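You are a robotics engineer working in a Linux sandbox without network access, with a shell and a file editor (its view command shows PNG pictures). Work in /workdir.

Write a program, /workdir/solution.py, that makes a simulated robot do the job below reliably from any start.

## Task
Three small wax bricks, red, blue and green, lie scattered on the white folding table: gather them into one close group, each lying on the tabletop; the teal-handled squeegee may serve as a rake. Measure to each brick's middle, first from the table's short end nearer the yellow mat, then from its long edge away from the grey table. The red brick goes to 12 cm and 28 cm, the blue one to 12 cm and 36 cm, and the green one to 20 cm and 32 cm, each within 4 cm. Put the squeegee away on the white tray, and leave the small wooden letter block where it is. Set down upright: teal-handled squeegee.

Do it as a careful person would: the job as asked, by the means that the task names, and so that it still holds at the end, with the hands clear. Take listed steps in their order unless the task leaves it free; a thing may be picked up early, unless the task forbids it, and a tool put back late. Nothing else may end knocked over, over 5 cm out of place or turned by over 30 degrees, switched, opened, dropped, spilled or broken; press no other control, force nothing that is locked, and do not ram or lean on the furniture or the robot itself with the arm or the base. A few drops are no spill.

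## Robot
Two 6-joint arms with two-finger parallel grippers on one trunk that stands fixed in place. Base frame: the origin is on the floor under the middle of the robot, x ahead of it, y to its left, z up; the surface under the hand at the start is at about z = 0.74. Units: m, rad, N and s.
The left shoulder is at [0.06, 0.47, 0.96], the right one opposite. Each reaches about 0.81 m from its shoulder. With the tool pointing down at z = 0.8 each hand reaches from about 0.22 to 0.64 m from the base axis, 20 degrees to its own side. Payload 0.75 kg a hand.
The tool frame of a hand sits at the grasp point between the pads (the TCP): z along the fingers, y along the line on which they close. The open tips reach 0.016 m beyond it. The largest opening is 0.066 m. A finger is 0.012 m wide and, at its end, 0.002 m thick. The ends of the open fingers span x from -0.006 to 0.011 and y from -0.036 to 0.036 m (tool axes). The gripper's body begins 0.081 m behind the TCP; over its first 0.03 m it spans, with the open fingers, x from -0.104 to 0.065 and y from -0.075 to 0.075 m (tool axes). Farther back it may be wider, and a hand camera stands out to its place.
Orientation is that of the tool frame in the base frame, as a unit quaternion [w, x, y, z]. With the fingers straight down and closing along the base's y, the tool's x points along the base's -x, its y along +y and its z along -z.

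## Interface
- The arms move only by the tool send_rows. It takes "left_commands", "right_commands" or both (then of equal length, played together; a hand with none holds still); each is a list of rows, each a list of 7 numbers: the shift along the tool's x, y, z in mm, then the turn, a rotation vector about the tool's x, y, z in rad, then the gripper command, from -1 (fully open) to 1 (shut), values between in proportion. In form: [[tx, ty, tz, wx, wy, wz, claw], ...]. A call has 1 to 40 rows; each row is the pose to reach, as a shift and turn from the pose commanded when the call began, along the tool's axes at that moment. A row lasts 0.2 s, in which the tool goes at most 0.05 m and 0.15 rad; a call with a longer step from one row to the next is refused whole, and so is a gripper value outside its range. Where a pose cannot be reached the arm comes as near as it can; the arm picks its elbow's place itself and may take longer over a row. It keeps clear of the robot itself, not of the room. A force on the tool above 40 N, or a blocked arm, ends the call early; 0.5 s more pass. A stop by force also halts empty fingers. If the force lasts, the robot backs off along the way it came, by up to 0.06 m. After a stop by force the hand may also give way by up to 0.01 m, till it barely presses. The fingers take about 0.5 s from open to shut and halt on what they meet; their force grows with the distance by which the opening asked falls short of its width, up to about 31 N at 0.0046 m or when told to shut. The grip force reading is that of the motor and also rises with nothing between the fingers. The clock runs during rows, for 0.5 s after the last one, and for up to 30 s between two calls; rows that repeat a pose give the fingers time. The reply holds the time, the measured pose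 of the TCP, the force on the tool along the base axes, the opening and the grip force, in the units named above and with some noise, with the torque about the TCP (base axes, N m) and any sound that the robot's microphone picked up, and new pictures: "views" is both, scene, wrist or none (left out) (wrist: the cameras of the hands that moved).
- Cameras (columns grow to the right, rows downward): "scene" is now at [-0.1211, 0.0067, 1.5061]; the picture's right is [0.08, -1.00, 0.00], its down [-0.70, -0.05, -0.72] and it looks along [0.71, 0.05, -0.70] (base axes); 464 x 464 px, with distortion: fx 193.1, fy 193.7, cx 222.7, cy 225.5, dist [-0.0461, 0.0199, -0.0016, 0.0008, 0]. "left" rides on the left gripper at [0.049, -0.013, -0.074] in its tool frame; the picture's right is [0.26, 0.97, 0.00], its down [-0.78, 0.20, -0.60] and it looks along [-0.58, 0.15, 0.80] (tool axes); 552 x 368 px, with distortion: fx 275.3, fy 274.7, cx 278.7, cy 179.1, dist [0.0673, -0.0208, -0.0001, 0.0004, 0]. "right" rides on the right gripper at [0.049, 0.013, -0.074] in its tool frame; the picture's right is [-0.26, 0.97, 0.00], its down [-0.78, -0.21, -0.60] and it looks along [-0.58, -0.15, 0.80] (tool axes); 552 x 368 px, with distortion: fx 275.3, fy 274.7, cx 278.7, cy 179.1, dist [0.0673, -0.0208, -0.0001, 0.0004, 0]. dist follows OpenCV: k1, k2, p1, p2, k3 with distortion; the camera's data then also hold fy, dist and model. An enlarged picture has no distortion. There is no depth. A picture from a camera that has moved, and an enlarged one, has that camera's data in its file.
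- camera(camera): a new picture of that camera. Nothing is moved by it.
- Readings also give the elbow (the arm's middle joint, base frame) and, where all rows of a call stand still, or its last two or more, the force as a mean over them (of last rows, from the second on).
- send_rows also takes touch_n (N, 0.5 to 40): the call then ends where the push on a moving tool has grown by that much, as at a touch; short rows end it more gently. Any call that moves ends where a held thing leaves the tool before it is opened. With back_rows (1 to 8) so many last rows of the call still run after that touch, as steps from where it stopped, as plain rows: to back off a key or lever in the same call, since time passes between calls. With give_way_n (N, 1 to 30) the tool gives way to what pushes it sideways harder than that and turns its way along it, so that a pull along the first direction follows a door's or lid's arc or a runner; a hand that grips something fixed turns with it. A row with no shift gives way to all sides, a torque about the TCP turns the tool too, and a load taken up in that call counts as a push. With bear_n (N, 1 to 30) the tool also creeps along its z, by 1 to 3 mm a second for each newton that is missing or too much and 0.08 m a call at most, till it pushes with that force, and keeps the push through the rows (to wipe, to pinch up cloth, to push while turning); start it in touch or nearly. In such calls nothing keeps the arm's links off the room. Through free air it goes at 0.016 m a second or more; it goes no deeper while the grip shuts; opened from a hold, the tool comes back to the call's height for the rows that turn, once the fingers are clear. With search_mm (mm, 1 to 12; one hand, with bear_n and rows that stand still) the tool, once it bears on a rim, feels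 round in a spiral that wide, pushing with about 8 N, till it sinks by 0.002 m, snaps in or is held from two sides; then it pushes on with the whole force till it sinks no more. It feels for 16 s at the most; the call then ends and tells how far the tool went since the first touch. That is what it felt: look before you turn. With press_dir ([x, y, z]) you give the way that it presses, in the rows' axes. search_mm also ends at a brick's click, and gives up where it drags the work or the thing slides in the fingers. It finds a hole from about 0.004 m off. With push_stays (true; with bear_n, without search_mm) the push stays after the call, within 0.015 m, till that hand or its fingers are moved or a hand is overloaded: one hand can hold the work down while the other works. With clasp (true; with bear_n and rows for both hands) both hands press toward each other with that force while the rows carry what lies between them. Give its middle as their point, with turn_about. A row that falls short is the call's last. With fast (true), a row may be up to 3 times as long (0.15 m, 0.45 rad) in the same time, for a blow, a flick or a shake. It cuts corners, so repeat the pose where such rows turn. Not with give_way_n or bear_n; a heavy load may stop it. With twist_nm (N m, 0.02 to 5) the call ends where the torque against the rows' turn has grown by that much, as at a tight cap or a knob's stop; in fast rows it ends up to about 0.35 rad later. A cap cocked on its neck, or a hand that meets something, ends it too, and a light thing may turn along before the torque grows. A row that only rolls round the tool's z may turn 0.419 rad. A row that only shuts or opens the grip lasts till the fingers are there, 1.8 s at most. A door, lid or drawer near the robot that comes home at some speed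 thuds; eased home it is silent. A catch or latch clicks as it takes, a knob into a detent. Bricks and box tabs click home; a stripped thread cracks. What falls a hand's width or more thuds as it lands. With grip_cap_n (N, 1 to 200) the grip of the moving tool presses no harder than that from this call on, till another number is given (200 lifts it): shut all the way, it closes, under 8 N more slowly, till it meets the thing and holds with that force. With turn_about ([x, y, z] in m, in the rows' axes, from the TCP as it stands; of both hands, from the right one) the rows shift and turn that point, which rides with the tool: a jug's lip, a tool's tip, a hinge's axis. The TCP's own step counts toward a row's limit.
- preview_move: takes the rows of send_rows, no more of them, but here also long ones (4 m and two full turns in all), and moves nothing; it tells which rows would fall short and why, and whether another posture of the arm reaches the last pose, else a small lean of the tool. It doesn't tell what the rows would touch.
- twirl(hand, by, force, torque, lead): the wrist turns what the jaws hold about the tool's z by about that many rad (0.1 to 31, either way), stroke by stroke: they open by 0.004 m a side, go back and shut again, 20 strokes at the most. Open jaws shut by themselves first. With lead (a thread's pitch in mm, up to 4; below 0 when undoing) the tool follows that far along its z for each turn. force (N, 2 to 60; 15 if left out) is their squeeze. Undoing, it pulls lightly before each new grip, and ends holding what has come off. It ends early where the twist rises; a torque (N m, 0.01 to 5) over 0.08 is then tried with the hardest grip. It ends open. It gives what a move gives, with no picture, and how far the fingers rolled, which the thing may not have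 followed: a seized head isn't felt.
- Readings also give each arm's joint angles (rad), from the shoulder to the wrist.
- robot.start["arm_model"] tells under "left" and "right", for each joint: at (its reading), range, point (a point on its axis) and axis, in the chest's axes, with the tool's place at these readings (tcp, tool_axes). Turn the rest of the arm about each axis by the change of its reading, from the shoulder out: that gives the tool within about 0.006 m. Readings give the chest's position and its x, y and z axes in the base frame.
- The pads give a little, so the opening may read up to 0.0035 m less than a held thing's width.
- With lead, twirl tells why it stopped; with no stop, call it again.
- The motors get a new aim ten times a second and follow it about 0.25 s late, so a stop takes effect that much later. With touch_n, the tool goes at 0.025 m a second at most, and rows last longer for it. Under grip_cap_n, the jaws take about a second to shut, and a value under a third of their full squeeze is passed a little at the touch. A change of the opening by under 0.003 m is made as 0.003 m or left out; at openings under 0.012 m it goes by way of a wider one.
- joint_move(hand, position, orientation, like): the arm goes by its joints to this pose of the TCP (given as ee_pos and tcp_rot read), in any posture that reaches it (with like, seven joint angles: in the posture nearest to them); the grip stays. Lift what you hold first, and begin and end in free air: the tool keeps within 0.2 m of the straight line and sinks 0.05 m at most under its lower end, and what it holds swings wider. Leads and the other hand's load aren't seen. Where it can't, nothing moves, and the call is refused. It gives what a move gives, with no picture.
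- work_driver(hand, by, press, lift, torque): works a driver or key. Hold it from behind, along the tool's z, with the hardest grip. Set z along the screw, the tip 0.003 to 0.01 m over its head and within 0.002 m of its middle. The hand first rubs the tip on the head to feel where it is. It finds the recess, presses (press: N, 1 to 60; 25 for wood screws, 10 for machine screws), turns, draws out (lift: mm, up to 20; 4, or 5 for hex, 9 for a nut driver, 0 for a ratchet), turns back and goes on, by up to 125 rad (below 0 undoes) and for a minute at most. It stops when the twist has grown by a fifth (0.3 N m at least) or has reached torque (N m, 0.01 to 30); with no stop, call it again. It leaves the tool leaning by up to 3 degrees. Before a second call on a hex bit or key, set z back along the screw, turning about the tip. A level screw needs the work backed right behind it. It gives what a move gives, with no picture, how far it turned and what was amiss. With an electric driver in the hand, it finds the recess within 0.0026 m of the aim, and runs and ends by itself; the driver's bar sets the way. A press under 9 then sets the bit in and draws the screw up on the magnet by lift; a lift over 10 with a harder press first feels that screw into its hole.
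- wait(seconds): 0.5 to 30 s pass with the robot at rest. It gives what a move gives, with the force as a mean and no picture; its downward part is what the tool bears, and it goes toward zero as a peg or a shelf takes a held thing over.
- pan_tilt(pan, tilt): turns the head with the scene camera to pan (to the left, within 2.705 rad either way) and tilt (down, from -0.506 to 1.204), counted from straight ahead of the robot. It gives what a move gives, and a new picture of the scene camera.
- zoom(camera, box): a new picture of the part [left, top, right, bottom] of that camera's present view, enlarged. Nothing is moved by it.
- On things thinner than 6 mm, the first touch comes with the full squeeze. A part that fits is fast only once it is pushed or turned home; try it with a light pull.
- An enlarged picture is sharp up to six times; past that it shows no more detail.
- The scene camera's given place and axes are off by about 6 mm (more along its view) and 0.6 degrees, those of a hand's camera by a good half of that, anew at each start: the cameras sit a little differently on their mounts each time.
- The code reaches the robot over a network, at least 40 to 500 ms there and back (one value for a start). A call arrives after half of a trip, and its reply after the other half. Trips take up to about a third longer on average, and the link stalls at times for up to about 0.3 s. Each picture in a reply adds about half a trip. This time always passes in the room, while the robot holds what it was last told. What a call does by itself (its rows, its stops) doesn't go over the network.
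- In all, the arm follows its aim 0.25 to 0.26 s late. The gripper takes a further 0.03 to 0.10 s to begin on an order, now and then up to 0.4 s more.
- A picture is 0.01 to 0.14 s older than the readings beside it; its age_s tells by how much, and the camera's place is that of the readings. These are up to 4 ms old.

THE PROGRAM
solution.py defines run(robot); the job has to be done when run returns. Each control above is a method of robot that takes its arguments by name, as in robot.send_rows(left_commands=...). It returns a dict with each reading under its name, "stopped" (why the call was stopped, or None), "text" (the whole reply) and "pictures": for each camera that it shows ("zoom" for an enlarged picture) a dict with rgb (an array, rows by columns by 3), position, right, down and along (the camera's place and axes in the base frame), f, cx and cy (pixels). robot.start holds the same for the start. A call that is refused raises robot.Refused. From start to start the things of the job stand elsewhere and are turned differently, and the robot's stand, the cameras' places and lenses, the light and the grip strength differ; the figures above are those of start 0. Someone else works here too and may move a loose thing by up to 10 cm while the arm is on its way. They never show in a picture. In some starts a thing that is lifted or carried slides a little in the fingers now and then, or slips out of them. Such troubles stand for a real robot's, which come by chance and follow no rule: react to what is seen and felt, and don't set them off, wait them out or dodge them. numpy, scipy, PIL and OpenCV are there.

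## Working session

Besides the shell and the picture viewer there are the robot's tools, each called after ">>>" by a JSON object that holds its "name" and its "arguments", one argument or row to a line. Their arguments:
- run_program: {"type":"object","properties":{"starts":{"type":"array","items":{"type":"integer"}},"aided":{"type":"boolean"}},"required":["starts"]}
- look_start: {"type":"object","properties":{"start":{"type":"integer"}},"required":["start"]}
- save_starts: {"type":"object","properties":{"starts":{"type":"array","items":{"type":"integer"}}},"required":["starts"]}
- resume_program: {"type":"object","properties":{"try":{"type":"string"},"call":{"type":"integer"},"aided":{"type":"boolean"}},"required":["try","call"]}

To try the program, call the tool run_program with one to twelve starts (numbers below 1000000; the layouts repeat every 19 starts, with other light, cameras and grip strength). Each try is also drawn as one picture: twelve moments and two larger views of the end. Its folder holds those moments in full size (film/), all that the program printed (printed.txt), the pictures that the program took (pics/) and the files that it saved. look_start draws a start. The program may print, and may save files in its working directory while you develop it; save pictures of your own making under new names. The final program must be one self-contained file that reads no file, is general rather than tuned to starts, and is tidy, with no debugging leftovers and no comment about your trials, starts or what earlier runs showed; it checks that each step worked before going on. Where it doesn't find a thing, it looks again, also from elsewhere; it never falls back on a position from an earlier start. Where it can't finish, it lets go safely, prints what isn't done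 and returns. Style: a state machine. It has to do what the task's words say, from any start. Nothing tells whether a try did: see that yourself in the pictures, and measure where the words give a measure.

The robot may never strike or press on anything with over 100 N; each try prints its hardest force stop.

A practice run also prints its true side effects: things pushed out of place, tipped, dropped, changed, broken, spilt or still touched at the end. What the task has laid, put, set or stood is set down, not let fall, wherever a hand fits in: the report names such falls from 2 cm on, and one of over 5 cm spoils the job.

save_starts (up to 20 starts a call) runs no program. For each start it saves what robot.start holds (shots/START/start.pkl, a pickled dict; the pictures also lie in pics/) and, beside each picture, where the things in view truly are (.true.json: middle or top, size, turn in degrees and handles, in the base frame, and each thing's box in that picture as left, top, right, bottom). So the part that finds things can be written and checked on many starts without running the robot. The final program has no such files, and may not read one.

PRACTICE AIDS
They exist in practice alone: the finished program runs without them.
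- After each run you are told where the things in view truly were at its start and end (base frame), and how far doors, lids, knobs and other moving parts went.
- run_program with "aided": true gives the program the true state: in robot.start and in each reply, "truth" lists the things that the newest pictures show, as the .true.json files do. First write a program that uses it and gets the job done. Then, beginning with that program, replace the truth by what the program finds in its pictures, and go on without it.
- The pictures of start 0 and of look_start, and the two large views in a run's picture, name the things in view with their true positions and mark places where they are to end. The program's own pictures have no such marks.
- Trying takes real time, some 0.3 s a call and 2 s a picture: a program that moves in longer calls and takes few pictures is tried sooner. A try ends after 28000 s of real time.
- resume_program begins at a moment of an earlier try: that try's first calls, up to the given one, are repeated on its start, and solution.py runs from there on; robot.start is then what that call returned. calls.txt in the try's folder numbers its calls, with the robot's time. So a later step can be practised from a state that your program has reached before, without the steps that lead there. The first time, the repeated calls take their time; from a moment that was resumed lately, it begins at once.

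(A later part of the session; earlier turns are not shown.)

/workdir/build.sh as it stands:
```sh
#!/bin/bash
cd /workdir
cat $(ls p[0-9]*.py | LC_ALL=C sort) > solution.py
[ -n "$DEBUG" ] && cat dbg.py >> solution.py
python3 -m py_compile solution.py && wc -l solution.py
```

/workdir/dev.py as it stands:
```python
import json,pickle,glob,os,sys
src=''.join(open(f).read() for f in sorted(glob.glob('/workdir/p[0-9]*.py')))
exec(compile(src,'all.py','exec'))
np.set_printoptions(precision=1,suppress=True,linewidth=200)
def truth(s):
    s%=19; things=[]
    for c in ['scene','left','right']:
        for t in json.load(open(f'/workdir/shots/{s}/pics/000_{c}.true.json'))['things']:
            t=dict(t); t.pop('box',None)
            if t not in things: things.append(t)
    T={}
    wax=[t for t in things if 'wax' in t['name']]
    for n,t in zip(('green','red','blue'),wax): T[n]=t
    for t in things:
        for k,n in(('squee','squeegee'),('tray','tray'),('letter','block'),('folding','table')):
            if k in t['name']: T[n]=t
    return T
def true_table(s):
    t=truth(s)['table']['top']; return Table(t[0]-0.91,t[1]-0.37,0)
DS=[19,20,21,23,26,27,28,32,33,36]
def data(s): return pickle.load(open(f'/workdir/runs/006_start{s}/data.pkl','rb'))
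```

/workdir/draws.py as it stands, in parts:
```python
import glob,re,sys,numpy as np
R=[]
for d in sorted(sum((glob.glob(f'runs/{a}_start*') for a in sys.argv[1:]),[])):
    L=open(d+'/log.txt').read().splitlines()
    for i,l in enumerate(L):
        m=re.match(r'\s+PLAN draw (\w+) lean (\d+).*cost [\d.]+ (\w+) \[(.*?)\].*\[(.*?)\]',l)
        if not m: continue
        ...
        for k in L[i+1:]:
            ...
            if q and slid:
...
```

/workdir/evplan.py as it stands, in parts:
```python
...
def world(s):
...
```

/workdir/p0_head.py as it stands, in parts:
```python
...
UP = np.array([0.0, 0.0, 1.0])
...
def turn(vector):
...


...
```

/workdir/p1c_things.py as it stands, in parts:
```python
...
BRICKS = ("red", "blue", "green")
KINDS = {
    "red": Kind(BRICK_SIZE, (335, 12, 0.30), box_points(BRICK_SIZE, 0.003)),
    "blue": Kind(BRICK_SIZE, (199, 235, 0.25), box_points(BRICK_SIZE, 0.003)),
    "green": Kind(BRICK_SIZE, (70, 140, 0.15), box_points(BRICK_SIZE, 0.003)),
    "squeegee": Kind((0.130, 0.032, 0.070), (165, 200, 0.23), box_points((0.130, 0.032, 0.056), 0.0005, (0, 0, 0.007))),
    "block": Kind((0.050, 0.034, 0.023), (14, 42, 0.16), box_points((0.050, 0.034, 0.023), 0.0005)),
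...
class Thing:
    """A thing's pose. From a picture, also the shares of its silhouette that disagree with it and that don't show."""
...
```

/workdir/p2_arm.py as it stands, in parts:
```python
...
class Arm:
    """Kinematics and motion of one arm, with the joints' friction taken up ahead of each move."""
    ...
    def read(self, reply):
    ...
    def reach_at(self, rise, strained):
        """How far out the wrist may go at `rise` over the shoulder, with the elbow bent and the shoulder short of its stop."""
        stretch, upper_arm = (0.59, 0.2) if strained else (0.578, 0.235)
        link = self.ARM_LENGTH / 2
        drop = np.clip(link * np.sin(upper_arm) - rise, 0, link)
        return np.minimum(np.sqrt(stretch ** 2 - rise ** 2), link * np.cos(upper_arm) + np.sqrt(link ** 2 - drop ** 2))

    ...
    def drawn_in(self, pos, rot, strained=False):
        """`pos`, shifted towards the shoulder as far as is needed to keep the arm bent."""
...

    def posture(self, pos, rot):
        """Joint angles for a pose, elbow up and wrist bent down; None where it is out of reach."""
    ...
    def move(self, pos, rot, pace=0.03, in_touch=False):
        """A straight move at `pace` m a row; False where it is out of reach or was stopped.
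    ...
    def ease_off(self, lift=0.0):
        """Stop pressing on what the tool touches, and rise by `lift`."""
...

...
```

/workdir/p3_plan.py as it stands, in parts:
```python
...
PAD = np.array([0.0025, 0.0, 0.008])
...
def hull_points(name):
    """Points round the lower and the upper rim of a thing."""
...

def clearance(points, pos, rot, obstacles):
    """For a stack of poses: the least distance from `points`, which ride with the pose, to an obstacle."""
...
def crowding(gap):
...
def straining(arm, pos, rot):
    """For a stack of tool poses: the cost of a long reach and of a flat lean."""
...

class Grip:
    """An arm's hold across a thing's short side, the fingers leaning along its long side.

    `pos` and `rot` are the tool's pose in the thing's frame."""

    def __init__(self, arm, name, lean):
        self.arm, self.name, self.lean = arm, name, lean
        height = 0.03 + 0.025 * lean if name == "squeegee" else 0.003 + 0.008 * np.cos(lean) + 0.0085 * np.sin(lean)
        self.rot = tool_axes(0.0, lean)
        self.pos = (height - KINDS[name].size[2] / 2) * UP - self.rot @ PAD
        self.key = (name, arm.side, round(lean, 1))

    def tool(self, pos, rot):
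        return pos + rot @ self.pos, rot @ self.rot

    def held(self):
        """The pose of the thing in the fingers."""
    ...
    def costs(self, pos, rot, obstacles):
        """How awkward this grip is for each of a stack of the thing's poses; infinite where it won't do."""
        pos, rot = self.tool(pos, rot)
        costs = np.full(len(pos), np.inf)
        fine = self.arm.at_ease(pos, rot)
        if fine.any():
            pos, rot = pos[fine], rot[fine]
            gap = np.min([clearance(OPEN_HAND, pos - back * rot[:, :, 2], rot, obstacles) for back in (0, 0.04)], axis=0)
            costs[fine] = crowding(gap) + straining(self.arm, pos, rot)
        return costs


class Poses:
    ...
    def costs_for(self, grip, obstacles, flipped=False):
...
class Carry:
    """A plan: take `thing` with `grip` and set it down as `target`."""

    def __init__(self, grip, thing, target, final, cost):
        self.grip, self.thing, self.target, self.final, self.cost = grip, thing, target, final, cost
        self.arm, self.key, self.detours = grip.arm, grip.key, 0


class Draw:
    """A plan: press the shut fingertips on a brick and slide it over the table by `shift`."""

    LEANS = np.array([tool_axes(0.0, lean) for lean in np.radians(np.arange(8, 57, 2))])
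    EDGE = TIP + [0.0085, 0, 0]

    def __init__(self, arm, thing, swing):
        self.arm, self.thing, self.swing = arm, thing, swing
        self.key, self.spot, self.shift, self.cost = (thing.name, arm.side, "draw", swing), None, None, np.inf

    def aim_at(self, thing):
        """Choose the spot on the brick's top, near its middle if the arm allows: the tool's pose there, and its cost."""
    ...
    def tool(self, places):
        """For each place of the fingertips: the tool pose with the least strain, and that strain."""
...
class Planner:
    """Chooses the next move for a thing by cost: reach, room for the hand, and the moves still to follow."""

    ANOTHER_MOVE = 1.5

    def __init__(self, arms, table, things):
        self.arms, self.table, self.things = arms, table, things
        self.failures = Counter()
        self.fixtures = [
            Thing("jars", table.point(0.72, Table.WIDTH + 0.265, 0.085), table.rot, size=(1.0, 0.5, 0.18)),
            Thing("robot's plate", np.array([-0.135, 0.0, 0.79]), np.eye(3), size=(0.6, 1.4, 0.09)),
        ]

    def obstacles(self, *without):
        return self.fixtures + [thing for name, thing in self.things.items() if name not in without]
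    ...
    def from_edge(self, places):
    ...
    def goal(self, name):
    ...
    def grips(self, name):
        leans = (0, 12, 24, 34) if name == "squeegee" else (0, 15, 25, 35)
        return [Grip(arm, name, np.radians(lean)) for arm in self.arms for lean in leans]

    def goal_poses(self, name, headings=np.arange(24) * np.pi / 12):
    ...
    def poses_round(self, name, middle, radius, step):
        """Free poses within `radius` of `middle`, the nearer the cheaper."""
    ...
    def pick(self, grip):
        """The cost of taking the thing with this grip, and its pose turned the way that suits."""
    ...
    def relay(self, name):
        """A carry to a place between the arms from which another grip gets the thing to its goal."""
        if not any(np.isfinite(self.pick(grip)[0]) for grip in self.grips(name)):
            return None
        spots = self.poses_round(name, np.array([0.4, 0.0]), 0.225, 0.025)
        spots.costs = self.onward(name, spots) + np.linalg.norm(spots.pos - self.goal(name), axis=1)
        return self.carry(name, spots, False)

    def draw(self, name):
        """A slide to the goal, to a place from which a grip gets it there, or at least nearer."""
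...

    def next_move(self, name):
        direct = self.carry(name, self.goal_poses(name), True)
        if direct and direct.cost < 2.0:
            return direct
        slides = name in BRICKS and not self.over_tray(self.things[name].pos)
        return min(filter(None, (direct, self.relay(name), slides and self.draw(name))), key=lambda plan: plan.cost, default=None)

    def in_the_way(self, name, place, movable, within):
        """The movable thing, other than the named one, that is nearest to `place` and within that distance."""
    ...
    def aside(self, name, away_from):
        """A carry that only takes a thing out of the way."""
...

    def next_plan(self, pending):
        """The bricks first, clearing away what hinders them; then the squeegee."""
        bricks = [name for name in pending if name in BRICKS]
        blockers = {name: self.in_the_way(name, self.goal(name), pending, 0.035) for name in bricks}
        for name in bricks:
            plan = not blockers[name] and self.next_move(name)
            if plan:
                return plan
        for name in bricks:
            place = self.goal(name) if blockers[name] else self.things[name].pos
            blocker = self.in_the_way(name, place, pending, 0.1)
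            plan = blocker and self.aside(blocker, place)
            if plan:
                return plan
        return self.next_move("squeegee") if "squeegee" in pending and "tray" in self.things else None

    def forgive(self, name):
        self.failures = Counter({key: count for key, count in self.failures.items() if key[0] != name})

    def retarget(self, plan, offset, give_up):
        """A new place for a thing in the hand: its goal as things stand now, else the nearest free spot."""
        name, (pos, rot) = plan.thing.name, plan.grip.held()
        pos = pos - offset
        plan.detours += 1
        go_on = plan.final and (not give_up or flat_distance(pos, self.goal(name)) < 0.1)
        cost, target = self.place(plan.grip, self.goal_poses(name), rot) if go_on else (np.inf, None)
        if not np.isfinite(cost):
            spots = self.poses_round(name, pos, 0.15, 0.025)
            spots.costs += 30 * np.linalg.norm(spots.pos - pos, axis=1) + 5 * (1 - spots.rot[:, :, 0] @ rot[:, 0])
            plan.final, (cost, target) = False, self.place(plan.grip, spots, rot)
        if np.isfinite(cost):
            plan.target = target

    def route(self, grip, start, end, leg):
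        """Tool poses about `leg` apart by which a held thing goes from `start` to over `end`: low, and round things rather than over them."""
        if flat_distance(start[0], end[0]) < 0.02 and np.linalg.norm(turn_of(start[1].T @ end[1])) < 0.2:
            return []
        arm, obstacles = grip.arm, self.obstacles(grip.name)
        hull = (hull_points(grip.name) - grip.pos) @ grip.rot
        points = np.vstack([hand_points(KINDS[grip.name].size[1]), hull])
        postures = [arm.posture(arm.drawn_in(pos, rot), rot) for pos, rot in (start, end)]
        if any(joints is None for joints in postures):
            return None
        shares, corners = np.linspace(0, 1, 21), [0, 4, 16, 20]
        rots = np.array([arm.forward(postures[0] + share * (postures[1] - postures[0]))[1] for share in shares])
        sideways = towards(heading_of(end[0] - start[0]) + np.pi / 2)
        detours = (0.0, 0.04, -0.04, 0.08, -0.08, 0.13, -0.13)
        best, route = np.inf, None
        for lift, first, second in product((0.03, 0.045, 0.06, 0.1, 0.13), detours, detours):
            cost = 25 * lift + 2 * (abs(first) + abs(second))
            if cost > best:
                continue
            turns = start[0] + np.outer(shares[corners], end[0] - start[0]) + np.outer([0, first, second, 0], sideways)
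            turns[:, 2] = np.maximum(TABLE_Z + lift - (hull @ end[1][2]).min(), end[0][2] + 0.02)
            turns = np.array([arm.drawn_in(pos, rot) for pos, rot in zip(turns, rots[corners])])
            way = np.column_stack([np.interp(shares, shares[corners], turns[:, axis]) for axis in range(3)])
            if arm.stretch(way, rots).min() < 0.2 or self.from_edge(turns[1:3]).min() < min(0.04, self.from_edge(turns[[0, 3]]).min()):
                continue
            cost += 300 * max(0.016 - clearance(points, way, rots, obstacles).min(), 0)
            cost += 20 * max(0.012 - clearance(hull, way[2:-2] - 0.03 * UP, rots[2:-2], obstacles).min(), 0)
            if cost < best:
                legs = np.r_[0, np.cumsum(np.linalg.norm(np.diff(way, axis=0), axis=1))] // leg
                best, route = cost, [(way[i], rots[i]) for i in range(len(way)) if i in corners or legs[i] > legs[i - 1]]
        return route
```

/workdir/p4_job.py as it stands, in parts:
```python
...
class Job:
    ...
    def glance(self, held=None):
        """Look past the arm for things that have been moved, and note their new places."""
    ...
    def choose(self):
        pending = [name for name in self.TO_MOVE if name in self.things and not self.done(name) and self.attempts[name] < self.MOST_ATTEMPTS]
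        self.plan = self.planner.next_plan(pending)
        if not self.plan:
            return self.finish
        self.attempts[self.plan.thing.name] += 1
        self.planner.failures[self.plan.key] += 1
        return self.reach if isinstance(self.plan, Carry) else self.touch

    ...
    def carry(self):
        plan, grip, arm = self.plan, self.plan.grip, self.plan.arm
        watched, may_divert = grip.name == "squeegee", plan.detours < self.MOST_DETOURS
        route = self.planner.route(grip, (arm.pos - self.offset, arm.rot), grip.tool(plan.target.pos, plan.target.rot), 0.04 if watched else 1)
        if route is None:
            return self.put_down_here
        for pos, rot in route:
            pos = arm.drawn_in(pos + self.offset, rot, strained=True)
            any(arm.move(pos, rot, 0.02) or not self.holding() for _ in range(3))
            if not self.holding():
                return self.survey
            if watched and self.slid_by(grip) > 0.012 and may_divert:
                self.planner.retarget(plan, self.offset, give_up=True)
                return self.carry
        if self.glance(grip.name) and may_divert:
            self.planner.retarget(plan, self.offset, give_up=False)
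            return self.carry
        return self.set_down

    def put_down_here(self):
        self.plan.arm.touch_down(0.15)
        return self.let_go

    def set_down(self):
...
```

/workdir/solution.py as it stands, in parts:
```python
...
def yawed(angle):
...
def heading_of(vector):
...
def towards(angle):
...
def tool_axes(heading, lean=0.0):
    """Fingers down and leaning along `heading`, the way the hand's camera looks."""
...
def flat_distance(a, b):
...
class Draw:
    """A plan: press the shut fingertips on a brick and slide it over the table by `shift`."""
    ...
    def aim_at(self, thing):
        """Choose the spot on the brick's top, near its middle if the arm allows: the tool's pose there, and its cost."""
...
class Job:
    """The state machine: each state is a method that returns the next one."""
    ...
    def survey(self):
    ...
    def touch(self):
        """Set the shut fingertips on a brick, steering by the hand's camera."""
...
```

View /workdir/my/a.png

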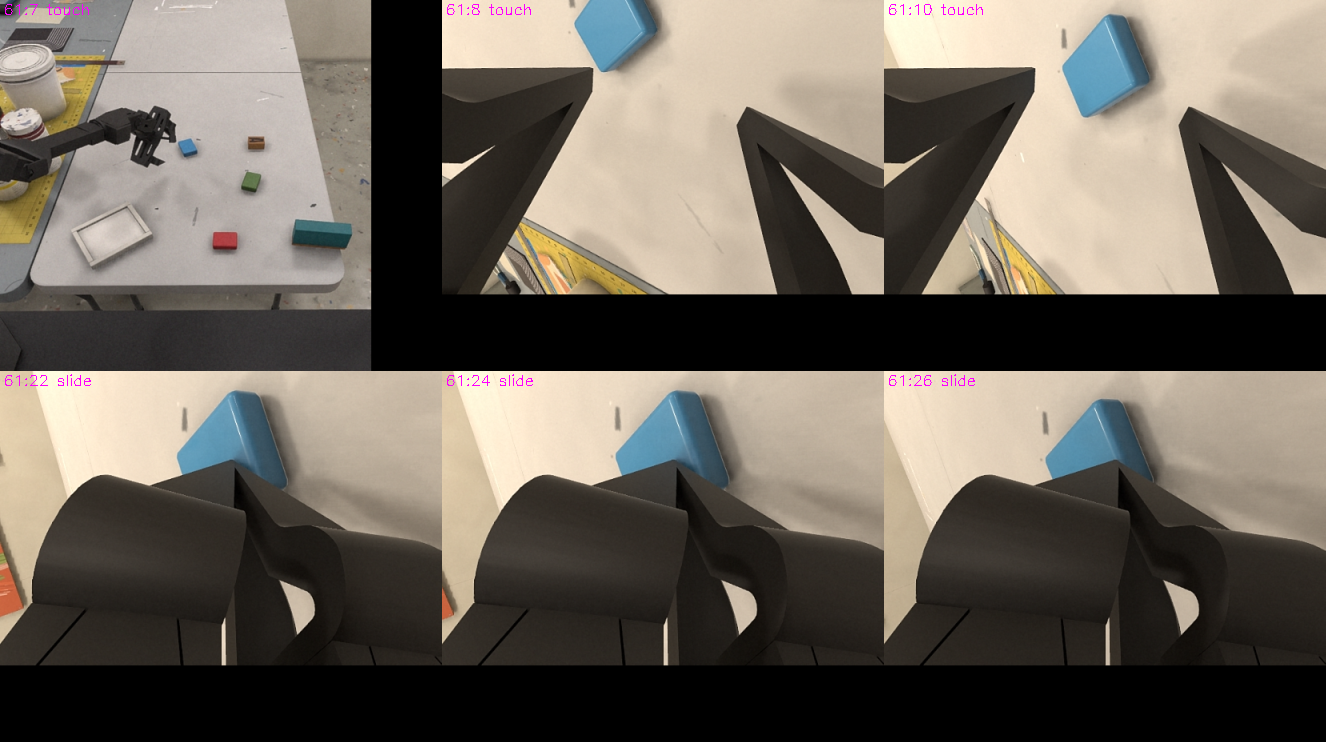

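```bash
cd /workdir && cat > moved.py <<'EOF'
import glob,re,sys,numpy as np
np.set_printoptions(precision=3,suppress=True)
n=0
for d in sorted(sum((glob.glob(f'runs/{a}_start*') for a in sys.argv[1:]),[])):
    L=open(d+'/log.txt').read().splitlines(); last={}; plan=None; n+=1; acted=False; k=0
    for l in L:
        m=re.match(r'\s+PLAN (\w+) .*? (red|blue|green|squeegee) \[',l)
        if m: plan=m[2]; acted=False; k+=1
        if l.endswith(('slide','carry')): acted=True
        q=re.match(r'      (\w+) \[(.*?)\]',l)
        if q:
            e=np.array(q[2].split(),float)
            if q[1] in last and np.linalg.norm((e-last[q[1]])[:2])>0.02 and not (q[1]==plan and acted):
                r=lambda p:min(np.hypot(p[0]-.06,p[1]-.47),np.hypot(p[0]-.06,p[1]+.47))
                print(d[5:],'plan',k,plan,'moved',q[1],last[q[1]][:2],(e-last[q[1]])[:2],f'{np.linalg.norm(e-last[q[1]]):.3f} r {r(last[q[1]]):.3f}->{r(e):.3f}')
            last[q[1]]=e
print(n)
EOF
python3 moved.py 009 010 012 013 014; grep -l SLID runs/01[234]*/log.txt | wc -l
```

```text
009_start38 plan 1 red moved red [ 0.507 -0.301] [-0.055  0.078] 0.095 r 0.478->0.463
009_start40 plan 2 blue moved blue [0.583 0.074] [-0.132 -0.134] 0.188 r 0.656->0.567
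009_start40 plan 4 green moved green [ 0.636 -0.156] [-0.12  0.  ] 0.120 r 0.656->0.554
009_start42 plan 2 blue moved blue [0.69  0.169] [ 0.007 -0.072] 0.072 r 0.698->0.738
009_start42 plan 3 green moved green [ 0.605 -0.052] [-0.029 -0.116] 0.120 r 0.687->0.598
009_start43 plan 1 red moved red [ 0.574 -0.224] [0.025 0.074] 0.078 r 0.570->0.627
009_start43 plan 4 green moved green [ 0.655 -0.247] [-0.095  0.   ] 0.095 r 0.635->0.547
009_start47 plan 3 blue moved blue [0.668 0.111] [-0.138 -0.145] 0.200 r 0.706->0.641
009_start47 plan 5 green moved green [ 0.646 -0.078] [-0.097  0.095] 0.136 r 0.705->0.667
009_start47 plan 6 green moved green [0.549 0.017] [0.002 0.2  ] 0.200 r 0.667->0.552
009_start47 plan 10 squeegee moved red [ 0.482 -0.129] [-0.075 -0.02 ] 0.078 r 0.543->0.473
009_start47 plan 12 squeegee moved tray [0.402 0.165] [-0.003  0.032] 0.032 r 0.458->0.435
010_start39 plan 1 red moved red [ 0.597 -0.25 ] [ 0.057 -0.023] 0.061 r 0.580->0.626
010_start45 plan 1 red moved red [ 0.521 -0.462] [-0.092 -0.009] 0.092 r 0.461->0.369
013_start58 plan 4 green moved green [0.59  0.078] [ 0.054 -0.001] 0.054 r 0.659->0.704
013_start60 plan 1 red moved red [ 0.566 -0.359] [-0.044 -0.069] 0.082 r 0.518->0.464
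013_start61 plan 2 blue moved blue [0.677 0.169] [ 0.059 -0.032] 0.067 r 0.687->0.754
014_start70 plan 4 green moved green [ 0.655 -0.13 ] [ 0.065 -0.076] 0.100 r 0.685->0.711
014_start71 plan 4 red moved red [ 0.629 -0.164] [-0.044  0.032] 0.054 r 0.646->0.624
014_start72 plan 5 squeegee moved green [ 0.402 -0.141] [-0.033  0.006] 0.034 r 0.475->0.456
014_start73 plan 1 red moved red [ 0.542 -0.178] [-0.058  0.009] 0.059 r 0.564->0.520
014_start75 plan 1 red moved red [ 0.466 -0.265] [-0.006  0.067] 0.067 r 0.455->0.484
34
5
```

```bash
cd /workdir && sed -i 's/stretch, upper_arm = (0.59, 0.2) if strained else (0.578, 0.235)/stretch, upper_arm = (0.59, 0.185) if strained else (0.578, 0.23)/' p2_arm.py && DEBUG=1 ./build.sh && cat > exp_multi.py <<'EOF'

def _choose(self):
    arm = self.arms[0]
    for roll, edge in ((45, (0.005, 0, 0.016)), (-45, (0.005, 0, 0.016)), (-135, (-0.006, 0, 0.016)), (135, (-0.006, 0, 0.016)), (90, (0, 0, 0.017)), (-70, (0.003, 0, 0.016))):
        Draw.LEANS = np.array([tool_axes(0.0, lean) @ yawed(np.radians(roll)) for lean in np.radians(np.arange(8, 53, 2))])
        Draw.EDGE = np.array(edge)
        self.survey()
        plan = self.plan = Draw(arm, self.things["blue"], 0)
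        p, r, c = plan.aim_at(plan.thing)
        print("EXP roll", roll, "cost", c, "lean", np.degrees(np.arccos(-r[2, 2])), "spot", plan.spot * 1000)
        if not np.isfinite(c) or self.touch() != self.slide: print("EXP no touch"); continue
        def look(tag):
            self.robot.camera(camera="left")
            w = [t for t in self.robot.truth if "wax" in t["name"]]
            print("EXP", tag, self.robot.n, arm.pos, arm.joints[1], w and min(w, key=lambda t: flat_distance(t["centre"], plan.thing.pos))["centre"])
        look("touch")
        way = towards(heading_of(arm.shoulder - arm.pos)); start, rot = arm.pos.copy(), arm.aim[1]
        for d in (0.008, 0.016, 0.0):
            arm.move(np.r_[(start + d * way)[:2], arm.pos[2] - 0.008], rot, 0.012, in_touch=True)
            look("step")
        arm.ease_off(0.015)
    return None
_choose.__name__ = "exp"
Job.choose = _choose
_ae = Arm.at_ease
def at_ease(self, pos, rot, strained=False):
    z = rot[:, :, 2]; hd = np.arctan2(z[:, 1], z[:, 0]); ln = np.arccos(np.clip(-z[:, 2], -1, 1))
    return _ae(self, pos, np.array([tool_axes(h, l) for h, l in zip(hd, ln)]), strained)
Arm.at_ease = at_ease
EOF
cat exp_multi.py >> solution.py
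```

```text
1346 solution.py
```

>>> {"name": "resume_program", "arguments": {
  "try": "013_start61",
  "call": 45,
  "aided": true
}}

```text
start 61: the program ran to its end; ended at 288 s after 170 calls; force stops 0; side effects: none; picture: runs/020_start61/film.png
truly, at the start (base frame, m): encaustic wax cake middle [0.595, -0.059, 0.749], turned 73.0 degrees; white folding table top [1.19, 0.1, 0.74], turned -180.0 degrees; encaustic wax cake middle [0.53, -0.153, 0.749], turned 166.0 degrees; encaustic wax cake middle [0.68, 0.16, 0.749], turned -68.0 degrees; teal-handled squeegee middle [0.393, -0.217, 0.775], turned 84.0 degrees; gesso tray middle [0.419, 0.294, 0.749], turned -144.0 degrees
truly, at the end (base frame, m): encaustic wax cake middle [0.595, -0.059, 0.749], turned 73.0 degrees; white folding table top [1.19, 0.1, 0.74], turned -180.0 degrees; encaustic wax cake middle [0.396, 0.012, 0.749], turned 179.0 degrees; encaustic wax cake middle [0.723, 0.137, 0.749], turned -67.0 degrees; teal-handled squeegee middle [0.393, -0.217, 0.775], turned 84.0 degrees; gesso tray middle [0.419, 0.294, 0.749], turned -144.0 degrees; wood type letter A middle [0.757, -0.08, 0.751], turned -180.0 degrees; paint jar middle [0.67, 0.538, 0.782], turned 105.0 degrees; paint jar lid middle [0.67, 0.538, 0.817], turned 105.0 degrees; paint jar middle [0.669, 0.538, 0.865], turned 114.0 degrees; paint jar lid middle [0.669, 0.538, 0.9], turned 114.0 degrees
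attempts {}
```

```bash
cd /workdir && grep -E "EXP|CRASH|Error|False" runs/020_start61/log.txt | cut -c1-150
```

```text
EXP roll 45 cost 5.849351993395215 lean 52.0 spot [-8.968  4.423  9.016]
EXP touch 22 [0.719 0.144 0.776] 1.187 [0.739, 0.128, 0.749]
EXP step 24 [0.715 0.147 0.777] 1.166 [0.737, 0.129, 0.749]
EXP step 26 [0.708 0.153 0.773] 1.133 [0.736, 0.129, 0.749]
      #26 move left [0.719 0.144 0.765] ok False err [-10.9   8.9   8. ] str 0.582 F [25.0, -13.7, -6.7] op 0.0
EXP step 27 [0.708 0.153 0.773] 1.133 [0.736, 0.129, 0.749]
EXP roll -45 cost 5.723536400921324 lean 52.00000000000001 spot [-7.172  3.545  9.017]
EXP touch 49 [0.719 0.146 0.776] 1.178 [0.736, 0.129, 0.749]
EXP step 51 [0.714 0.15  0.777] 1.154 [0.736, 0.129, 0.749]
EXP step 53 [0.707 0.153 0.777] 1.121 [0.736, 0.129, 0.749]
EXP step 55 [0.722 0.147 0.777] 1.197 [0.736, 0.129, 0.749]
EXP roll -135 cost 5.796301945109585 lean 52.00000000000001 spot [-8.964  4.432  9.018]
EXP touch 80 [0.713 0.136 0.772] 1.185 [0.736, 0.129, 0.749]
EXP step 82 [0.707 0.139 0.773] 1.159 [0.733, 0.131, 0.749]
EXP step 84 [0.701 0.142 0.773] 1.124 [0.733, 0.131, 0.749]
EXP step 86 [0.714 0.135 0.773] 1.194 [0.734, 0.131, 0.749]
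EXP roll 135 cost 5.300287157687142 lean 48.0 spot [-16.139   7.971   9.018]
EXP no touch
EXP roll 90 cost 4.340444127935462 lean 48.0 spot [-14.346   7.084   9.018]
EXP touch 136 [0.719 0.147 0.771] 1.189 [0.733, 0.131, 0.749]
EXP step 138 [0.715 0.149 0.772] 1.169 [0.729, 0.133, 0.749]
EXP step 140 [0.708 0.153 0.772] 1.131 [0.722, 0.137, 0.749]
      #140 move left [0.719 0.147 0.764] ok False err [-11.2   6.2   8. ] str 0.581 F [26.2, -12.7, -5.9] op 0.0
EXP step 141 [0.708 0.153 0.772] 1.131 [0.721, 0.137, 0.749]
EXP roll -70 cost 2.1109472212726788 lean 48.000000000000014 spot [-3.589  1.766  9.015]
EXP touch 163 [0.709 0.147 0.775] 1.157 [0.721, 0.137, 0.749]
EXP step 165 [0.705 0.149 0.775] 1.14 [0.721, 0.137, 0.749]
EXP step 167 [0.697 0.152 0.775] 1.101 [0.721, 0.137, 0.749]
EXP step 169 [0.71  0.147 0.775] 1.168 [0.723, 0.137, 0.749]
```

```bash
cd /workdir; cat evplan.py; grep -E "sight squeegee|held" runs/014_start72/log.txt | head -12 | cut -c1-100; python3 pk.py runs/014_start72 3 0.9 143 145 178
```

```text
exec(open('dev.py').read())
import time
class R: pass
def world(s):
    T=truth(s); th={}
    for n,t in T.items():
        if n=='table': continue
        th[n]=Thing(n,np.array(t['centre']),yawed(np.radians(t['yaw']+(0 if n=='squeegee' else 90))))
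    r=R(); r.start=pickle.load(open(f'shots/{s}/start.pkl','rb'))
    return Planner([Arm(r,'left'),Arm(r,'right')],true_table(s),th)
def simulate(P):
    o=''
    for n in BRICKS+('squeegee',):
        o+=f' |{n[0]}:'
        for k in range(5):
            p=P.next_move(n)
            if p is None: o+=' NONE'; break
            if isinstance(p,Draw):
                rot=p.aim_at(p.thing)[1]
                o+=f' d{p.arm.side[0]}{np.degrees(np.arccos(-rot[2,2])):.0f}/{np.linalg.norm(p.shift)*100:.0f}[{p.cost:.1f}]'
                P.things[n]=Thing(n,p.thing.pos+p.shift,p.thing.rot)
            else:
                a=p.grip.tool(p.thing.pos,p.thing.rot); b=p.grip.tool(p.target.pos,p.target.rot); rt=P.route(p.grip,a,b,1)
                L=rt and sum(flat_distance(x[0],y[0]) for x,y in zip(rt,rt[1:]))-flat_distance(a[0],b[0])
                o+=f' {p.arm.side[0].upper()}{np.degrees(p.grip.lean):.0f}[{p.cost:.1f}]'+(f'^{(rt[0][0][2]-a[0][2])*100:.0f}'+(f'+{L*100:.0f}' if L>.005 else '') if rt else '^NOROUTE')
                P.things[n]=p.target
            e=flat_distance(P.things[n].pos,P.goal(n))
            if e<0.025:
                o+=f'(off{e*1000:.0f})' if e>.001 else ''; break
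    return o
if __name__=='__main__':
  for s in range(19):
    P=world(s); t0=time.time(); print(f'{s:2d}',simulate(P),f'{time.time()-t0:.0f}s')
    #40 held -2 grip [ 0.418 -0.917 11.43 ]
    #75 held 5 grip [-0.476 -1.424 17.814]
    #99 sight squeegee [ 0.287 -0.302  0.769] hd 31 tilt 1.6 mis 0.03 off [ 3.291  1.736 -5.625] up 
    #101 sight squeegee [ 0.29  -0.301  0.769] hd 31 tilt 2.3 mis 0.03 off [ 2.375  1.332 -0.286] up
    #108 held -1 grip [-2.093 -1.524  2.142]
    #110 held -0 grip [-2.308 -2.093  2.005]
    #112 held -0 grip [-2.723 -2.145  1.975]
    #114 held 0 grip [-2.577 -1.981  2.044]
    #116 held -0 grip [-2.415 -2.054  1.925]
    #118 held 0 grip [-2.456 -2.334  2.247]
    #120 held 0 grip [-3.011 -2.202  2.429]
    #122 held -0 grip [-2.844 -2.077  2.162]
```

View /workdir/my/a.png

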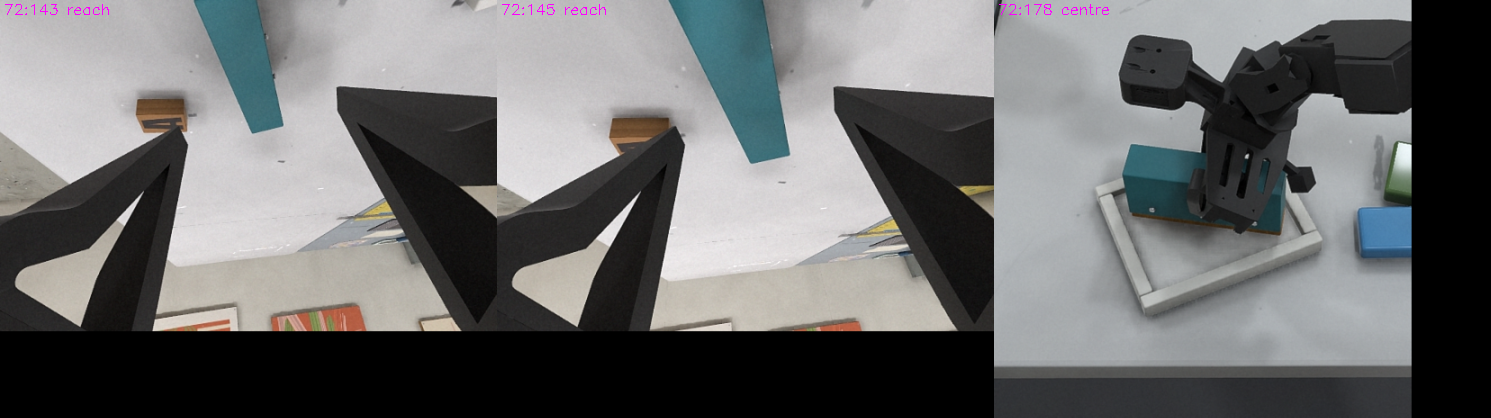

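```bash
cd /workdir && mkdir -p bak && cp p*.py bak/ && python3 - <<'EOF'
s=open('p3_plan.py').read()
s=s.replace('''    """An arm's hold across a thing's short side, the fingers leaning along its long side.

    `pos` and `rot` are the tool's pose in the thing's frame."""

    def __init__(self, arm, name, lean):
        self.arm, self.name, self.lean = arm, name, lean
''','''    """An arm's hold across a thing's short side, `back` from its middle, the fingers leaning along its long side.

    `pos` and `rot` are the tool's pose in the thing's frame."""

    def __init__(self, arm, name, lean, back=0.0):
        self.arm, self.name, self.lean, self.back = arm, name, lean, back
''')
s=s.replace('''        self.pos = (height - KINDS[name].size[2] / 2) * UP - self.rot @ PAD
''','''        self.pos = np.array([-back, 0.0, height - KINDS[name].size[2] / 2]) - self.rot @ PAD
''')
s=s.replace('''    """A plan: take `thing` with `grip` and set it down as `target`."""

    def __init__(self, grip, thing, target, final, cost):
        self.grip, self.thing, self.target, self.final, self.cost = grip, thing, target, final, cost
''','''    """A plan: take `thing` with `grip` and set it down as `target`; to rake, lead it from there through the poses of `stroke`."""

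    def __init__(self, grip, thing, target, final, cost, stroke=()):
        self.grip, self.thing, self.target, self.final, self.cost, self.stroke = grip, thing, target, final, cost, stroke
''')
s=s.replace("np.radians(np.arange(8, 57, 2))","np.radians(np.arange(8, 45, 2))")
s=s.replace('''        leans = (0, 12, 24, 34) if name == "squeegee" else (0, 15, 25, 35)
        return [Grip(arm, name, np.radians(lean)) for arm in self.arms for lean in leans]
''','''        holds = ((0, 0), (12, 0), (24, 0), (34, 0), (50, 0.04)) if name == "squeegee" else ((0, 0), (15, 0), (25, 0), (35, 0))
        return [Grip(arm, name, np.radians(lean), back) for arm in self.arms for lean, back in holds]
''')
s=s.replace('''            costs[fine] = crowding(gap) + straining(self.arm, pos, rot)
''','''            costs[fine] = crowding(gap) + straining(self.arm, pos, rot) + 60 * self.back
''')
s=s.replace('''    def next_move(self, name):
''','''    def beyond_reach(self, places):
        return np.min([np.linalg.norm((places - arm.shoulder)[..., :2], axis=-1) for arm in self.arms], axis=0) - self.FINGER_REACH

    def stroke(self, grip, brick):
        """The cost and the poses of the best sideways sweep by which the squeegee's far end brings a brick nearer."""
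        obstacles, (length, thickness, height) = self.obstacles(brick.name, grip.name), KINDS[grip.name].size
        bearing, travel = heading_of(brick.pos - grip.arm.shoulder), np.arange(12) * 0.025
        best = np.inf, ()
        for side, swing, bend in product((-1, 1), np.radians(np.arange(-10, 41, 5)), (0.0, 1.0, 2.0)):
            rots = turn(np.outer(bearing + side * (swing + bend * travel), UP))
            outward, face = rots[:, :, 0], side * rots[:, :, 1]
            steps = travel[1] * (face - 0.2 * outward)
            path = brick.pos + np.cumsum(steps, axis=0) - steps[0]
            gaps = np.r_[np.abs(face[0] @ brick.rot) @ brick.size / 2 + 0.018, np.full(len(travel) - 1, 0.026)]
            places = path - (length / 2 - 0.03) * outward - (gaps + thickness / 2)[:, None] * face + (height - brick.height) / 2 * UP
            room = np.minimum(clearance(hull_points(grip.name), places, rots, obstacles),
                              np.min([self.from_edge(path)] + [thing.clearance(path) for thing in obstacles], axis=0) - 0.025)
            room[0] = max(room[0], min(clearance(hull_points(grip.name), places[:1], rots[:1], obstacles)[0], 0.025))
            costs = np.maximum.accumulate(grip.costs(places, rots, obstacles) + crowding(room))
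            left_to_go = np.maximum(self.beyond_reach(path), -0.03)
            costs += np.where(left_to_go < left_to_go[0] - 0.015, 100 * left_to_go + 5 * travel, np.inf)
            end = costs.argmin()
            if costs[end] < best[0]:
                stroke = [Thing(grip.name, place, rot) for place, rot in zip(places[:end + 1], rots)]
                best = costs[end], stroke + [Thing(grip.name, places[end] - 0.02 * face[end], rots[end])]
        return best

    def rake(self, name):
        """A stroke with the squeegee, held by its end; where it can't be taken so, first a carry that turns it."""
        plans = []
        for grip in (grip for grip in self.grips("squeegee") if grip.back):
            cost, stroke = self.stroke(grip, self.things[name])
            more, thing = self.pick(grip)
            if np.isfinite(cost + more):
                plans.append(Carry(grip, thing, stroke[0], False, cost + more, stroke[1:]))
            elif np.isfinite(cost):
                spots, obstacles = self.poses_round(grip.name, self.MIDDLE, 0.225, 0.025), self.obstacles(grip.name)
                spots.costs = cost + np.minimum(spots.costs_for(grip, obstacles), spots.costs_for(grip, obstacles, flipped=True))
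                plans.append(self.carry(grip.name, spots, False))
        return cheapest(plans)

    def next_move(self, name):
''')
s=s.replace('''        return min(filter(None, (direct, self.relay(name), slides and self.draw(name))), key=lambda plan: plan.cost, default=None)
''','''        plan = cheapest([direct, self.relay(name), slides and self.draw(name)])
        failed = sum(count for key, count in self.failures.items() if key[0] == name)
        if slides and "squeegee" in self.things and self.beyond_reach(self.things[name].pos) > (0.025 if plan and failed < 2 else -0.01):
            return self.rake(name) or plan
        return plan
''')
s=s.replace('''    ANOTHER_MOVE = 1.5
''','''    ANOTHER_MOVE = 1.5
    FINGER_REACH = 0.7
    MIDDLE = np.array([0.4, 0.0])
''')
s=s.replace("self.poses_round(name, np.array([0.4, 0.0]), 0.225, 0.025)","self.poses_round(name, self.MIDDLE, 0.225, 0.025)")
s=s.replace('''class Grip:
''','''def cheapest(plans):
    return min(filter(None, plans), key=lambda plan: plan.cost, default=None)


class Grip:
''')
old=s[s.index('    def next_plan(self'):s.index('    def forgive')]
new='''    def next_plan(self, pending):
        """The thing to work on and the plan for it: the bricks first, clearing away what hinders them; then the squeegee."""
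        bricks = [name for name in pending if name in BRICKS]
        blockers = {name: self.in_the_way(name, self.goal(name), pending, 0.035) for name in bricks}
        for name in bricks:
            plan = not blockers[name] and self.next_move(name)
            if plan:
                return name, plan
        for name in bricks:
            place = self.goal(name) if blockers[name] else self.things[name].pos
            blocker = self.in_the_way(name, place, pending, 0.1)
            plan = blocker and self.aside(blocker, place)
            if plan:
                return name, plan
        return "squeegee", self.next_move("squeegee") if "squeegee" in pending and "tray" in self.things else None

'''
s=s.replace(old,new)
old=s[s.index('    def retarget(self'):s.index('    def route')]
new='''    def set_aside(self, plan, pos, rot):
        """Change the plan so that the thing in the hand goes to the free spot nearest to this pose."""
        spots = self.poses_round(plan.thing.name, pos, 0.15, 0.025)
        spots.costs += 30 * np.linalg.norm(spots.pos - pos, axis=1) + 5 * (1 - spots.rot[:, :, 0] @ rot[:, 0])
        cost, target = self.place(plan.grip, spots, rot)
        plan.final, plan.stroke = False, ()
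        if np.isfinite(cost):
            plan.target = target

    def retarget(self, plan, offset, give_up):
        """A new place for a thing in the hand: its goal as things stand now, else the nearest free spot."""
        name, (pos, rot) = plan.thing.name, plan.grip.held()
        pos = pos - offset
        plan.detours += 1
        go_on = plan.final and (not give_up or flat_distance(pos, self.goal(name)) < 0.1)
        cost, target = self.place(plan.grip, self.goal_poses(name), rot) if go_on else (np.inf, None)
        if np.isfinite(cost):
            plan.target = target
        else:
            self.set_aside(plan, pos, rot)

'''
s=s.replace(old,new)
s=s.replace('''            way = np.column_stack([np.interp(shares, shares[corners], turns[:, axis]) for axis in range(3)])
''','''            way = np.column_stack([np.interp(shares, shares[corners], turns[:, axis]) for axis in range(3)]) + np.outer(dips, UP)
''')
s=s.replace('''        sideways = towards(''','''        dips = np.maximum((hull @ end[1][2]).min() - (rots[:, 2] @ hull.T).min(axis=1) - 0.005, 0)
        sideways = towards(''')
open('p3_plan.py','w').write(s)

s=open('p4_job.py').read()
s=s.replace('''        self.plan = self.planner.next_plan(pending)
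        if not self.plan:
            return self.finish
        self.attempts[self.plan.thing.name] += 1
''','''        name, self.plan = self.planner.next_plan(pending)
        if not self.plan:
            return self.finish
        self.attempts[name] += 1
''')
s=s.replace('''            return self.put_down_here
        return self.centre if plan.final and plan.thing.name == "squeegee" else self.let_go
''','''            return self.put_down_here
        if plan.stroke:
            return self.rake
        return self.centre if plan.final and plan.thing.name == "squeegee" else self.let_go

    def rake(self):
        """Sweep the blade just over the table, then take the squeegee back."""
        plan, arm = self.plan, self.plan.arm
        height = arm.pos[2] + 0.003
        arm.ease_off(0.003)
        for pose in plan.stroke:
            pos, rot = plan.grip.tool(pose.pos + self.offset, pose.rot)
            if not arm.move(arm.drawn_in(np.r_[pos[:2], height], rot, strained=True), rot, 0.012):
                break
        self.glance(plan.thing.name)
        self.planner.set_aside(plan, plan.thing.pos, plan.thing.rot)
        return self.carry
''')
open('p4_job.py','w').write(s)
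EOF
cat > evrake.py <<'EOF'
exec(open('evplan.py').read().split("def simulate")[0])
from multiprocessing import Pool
def sim(P,verbose=False):
    o=''; att=Counter()
    done=lambda n: flat_distance(P.things[n].pos,P.goal(n))<(0.024 if n in BRICKS else 0.012)
    for k in range(30):
        n,p=P.next_plan([n for n in BRICKS+('squeegee',) if not done(n) and att[n]<10])
        if not p: break
        att[n]+=1; P.failures[p.key]+=1; m=p.thing.name; before=P.things[m].pos
        if isinstance(p,Draw):
            o+=f' {n[0]}:d{p.arm.side[0]}{np.degrees(np.arccos(-p.aim_at(p.thing)[1][2,2])):.0f}/{1000*np.hypot(*p.spot[:2]):.0f}'
            P.things[m]=Thing(m,p.thing.pos+p.shift,p.thing.rot)
        else:
            a=p.grip.tool(p.thing.pos,p.thing.rot); b=p.grip.tool(p.target.pos,p.target.rot); rt=P.route(p.grip,a,b,0.04)
            o+=f' {n[0]}:{m[0] if m!=n else ""}{p.arm.side[0].upper()}{np.degrees(p.grip.lean):.0f}'+('' if rt is not None else '^NOROUTE')
            if rt and any(p.arm.posture(p.arm.drawn_in(x,r,True),r) is None for x,r in rt): o+='^BADWAY'
            if rt and p.grip.back: o+=f'^{max(x[2]-a[0][2] for x,r in rt)*100:.0f}t{np.degrees(max(np.arccos(np.clip((r@p.grip.rot.T)[2,2],-1,1)) for x,r in rt)):.0f}'
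            if p.stroke:
                e,l=p.stroke[-2],p.stroke[-1]; face=(e.pos-l.pos)/0.02
                q=e.pos+0.035*e.rot[:,0]+0.042*face; q[2]=0.749; P.things[n]=Thing(n,q,e.rot); P.forgive(n)
                o+=f'RAKE{len(p.stroke)-1}>{P.beyond_reach(q)+.7:.3f}'
                if any(p.arm.posture(*p.grip.tool(t.pos,t.rot)) is None for t in p.stroke[:-1]): o+='^BADSTROKE'
                P.set_aside(p,p.thing.pos,p.thing.rot)
            P.things[m]=p.target
        if flat_distance(before,P.things[m].pos)>0.02: P.forgive(m)
    return all(done(n) for n in BRICKS+('squeegee',)),o
def one(a):
    s,seed=a; P=world(s); rng=np.random.default_rng(seed*100+s)
    for _ in range(300):
        n=BRICKS[rng.integers(3)]; t=P.things[n]; q=t.pos+rng.uniform(.05,.1)*towards(rng.uniform(0,7))
        if P.beyond_reach(q)>0.015 and min(x.clearance(q) for x in P.obstacles(n))>0.045 and P.from_edge(q)>0.04: break
    else: return None
    P.things[n]=Thing(n,q,t.rot); t0=time.time(); ok,o=sim(P)
    return f'{"ok  " if ok else "FAIL"} {s:2d} {n[0]} {np.round(q[:2],2).tolist()} r{P.beyond_reach(q)+.7:.3f}{o} {time.time()-t0:.0f}s'
if __name__=='__main__':
    with Pool(2) as p:
        for r in p.imap(one,[(s,k) for k in range(int(sys.argv[1]),int(sys.argv[2])) for s in range(19)]):
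            if r: print(r,flush=True)
EOF
sed -i 's/np.round(q\[:2\],2).tolist()/[round(float(v),2) for v in q[:2]]/' evrake.py; time OMP_NUM_THREADS=1 python3 evrake.py 0 2
```

```text
ok    0 b [0.66, 0.07] r0.717 r:dr8/0 b:dl44/0 b:L15 g:dl40/0 s:R12 s:L0 5s
ok    1 g [0.66, 0.08] r0.719 r:dr14/0 r:R15 b:L15 g:dl44/2 s:R12 s:L24 3s
ok    2 g [0.69, -0.13] r0.719 r:dr26/0 b:dl32/0 g:dr44/2 s:R12 s:L24 1s
FAIL  3 g [0.74, -0.12] r0.765 r:R15 b:R15 s:R12 s:L24 1s
FAIL  4 g [0.66, -0.02] r0.750 r:R15 b:dl44/0 s:R12 s:L12 1s
ok    5 b [0.68, -0.07] r0.736 r:R15 b:dr44/18 g:dr28/0 s:R12 s:L34 1s
ok    6 b [0.71, 0.12] r0.735 r:R0 b:dl44/18 g:R15 s:R12 s:L24 1s
ok    7 g [0.75, -0.29] r0.717 r:R0 b:dr16/0 g:dr44/0 g:R15 s:R0 s:L24 3s
ok    8 g [0.7, -0.12] r0.728 r:R15 b:L35 g:dr44/10 s:R0 s:L24 2s
FAIL  9 g [0.73, -0.07] r0.781 r:R0 b:dl44/0 s:R24 s:L24 1s
ok   10 g [0.66, -0.06] r0.723 r:R15 b:dl44/0 g:dr44/6 s:R0 s:L24 1s
ok   12 b [0.64, 0.04] r0.723 r:R0 b:dl44/6 g:dr14/0 s:R12 s:L12 2s
ok   13 g [0.73, -0.17] r0.731 r:R15 b:dl24/0 b:L25 g:dr44/12 s:R0 s:L24 2s
ok   14 b [0.68, 0.05] r0.746 r:dr24/0 r:R25 b:dl44/20 g:dr8/0 s:R24 s:L24 2s
ok   15 b [0.61, -0.0] r0.722 r:dr8/0 b:dr44/4 g:R25 s:R0 s:R24 2s
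ok   16 g [0.61, 0.01] r0.716 r:R15 b:L25 g:dl44/0 s:R0 s:L24 1s
ok   17 g [0.61, -0.0] r0.724 r:R15 b:L25 g:dr44/6 s:R12 s:L12 4s
FAIL 18 g [0.76, -0.18] r0.755 r:R0 b:dl40/0 s:R0 s:R24 1s
ok    0 g [0.65, 0.03] r0.740 r:dr8/0 b:L25 g:dl44/14 s:R12 s:L0 5s
FAIL  1 g [0.68, 0.04] r0.754 r:dr14/0 r:R15 b:L15 s:R12 s:L24 4s
ok    2 b [0.65, 0.04] r0.734 r:dr26/0 b:dl44/8 g:dr34/0 s:R12 s:L24 2s
ok    3 g [0.72, -0.15] r0.732 r:R15 b:R15 g:dr44/14 s:R12 s:L24 1s
FAIL  4 b [0.72, 0.1] r0.760 r:R15 g:dr38/0 s:R12 s:L12 2s
ok    5 g [0.73, -0.18] r0.731 r:R15 b:dr32/0 g:dr44/14 s:R12 s:L34 1s
ok    6 b [0.66, 0.06] r0.730 r:R0 b:dl44/12 g:R15 s:R12 s:L24 1s
ok    7 g [0.75, -0.21] r0.734 r:R0 b:dr16/0 g:dr44/8 s:R0 s:L24 2s
FAIL  8 g [0.76, -0.18] r0.753 r:R15 b:L35 s:R0 s:L24 3s
FAIL  9 b [0.71, 0.03] r0.783 r:R0 g:dr44/0 s:R24 s:L24 2s
FAIL 10 b [0.66, 0.0] r0.758 r:R15 g:dr38/0 s:R0 s:L24 2s
ok   12 b [0.67, 0.02] r0.753 r:R0 b:dl44/26 g:dr14/0 s:R12 s:L12 2s
ok   13 g [0.72, -0.18] r0.723 r:R15 b:dl24/0 b:L25 g:dr44/6 s:R0 s:L24 2s
ok   14 r [0.69, -0.12] r0.719 r:dr44/0 r:R35 b:dl38/0 g:dr8/0 s:R24 s:L24 2s
ok   15 b [0.61, -0.01] r0.718 r:dr8/0 b:dr44/0 g:R25 s:R0 s:R24 2s
ok   16 g [0.62, 0.0] r0.729 r:R15 b:L25 g:dl44/10 s:R0 s:L24 1s
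FAIL 17 g [0.7, -0.07] r0.757 r:R15 b:L25 s:R12 s:L12 4s
ok   18 b [0.61, -0.01] r0.720 r:R0 b:dr44/2 g:dr38/0 s:R0 s:R24 1s
real	0m39.387s
user	1m14.409s
sys	0m1.278s
```

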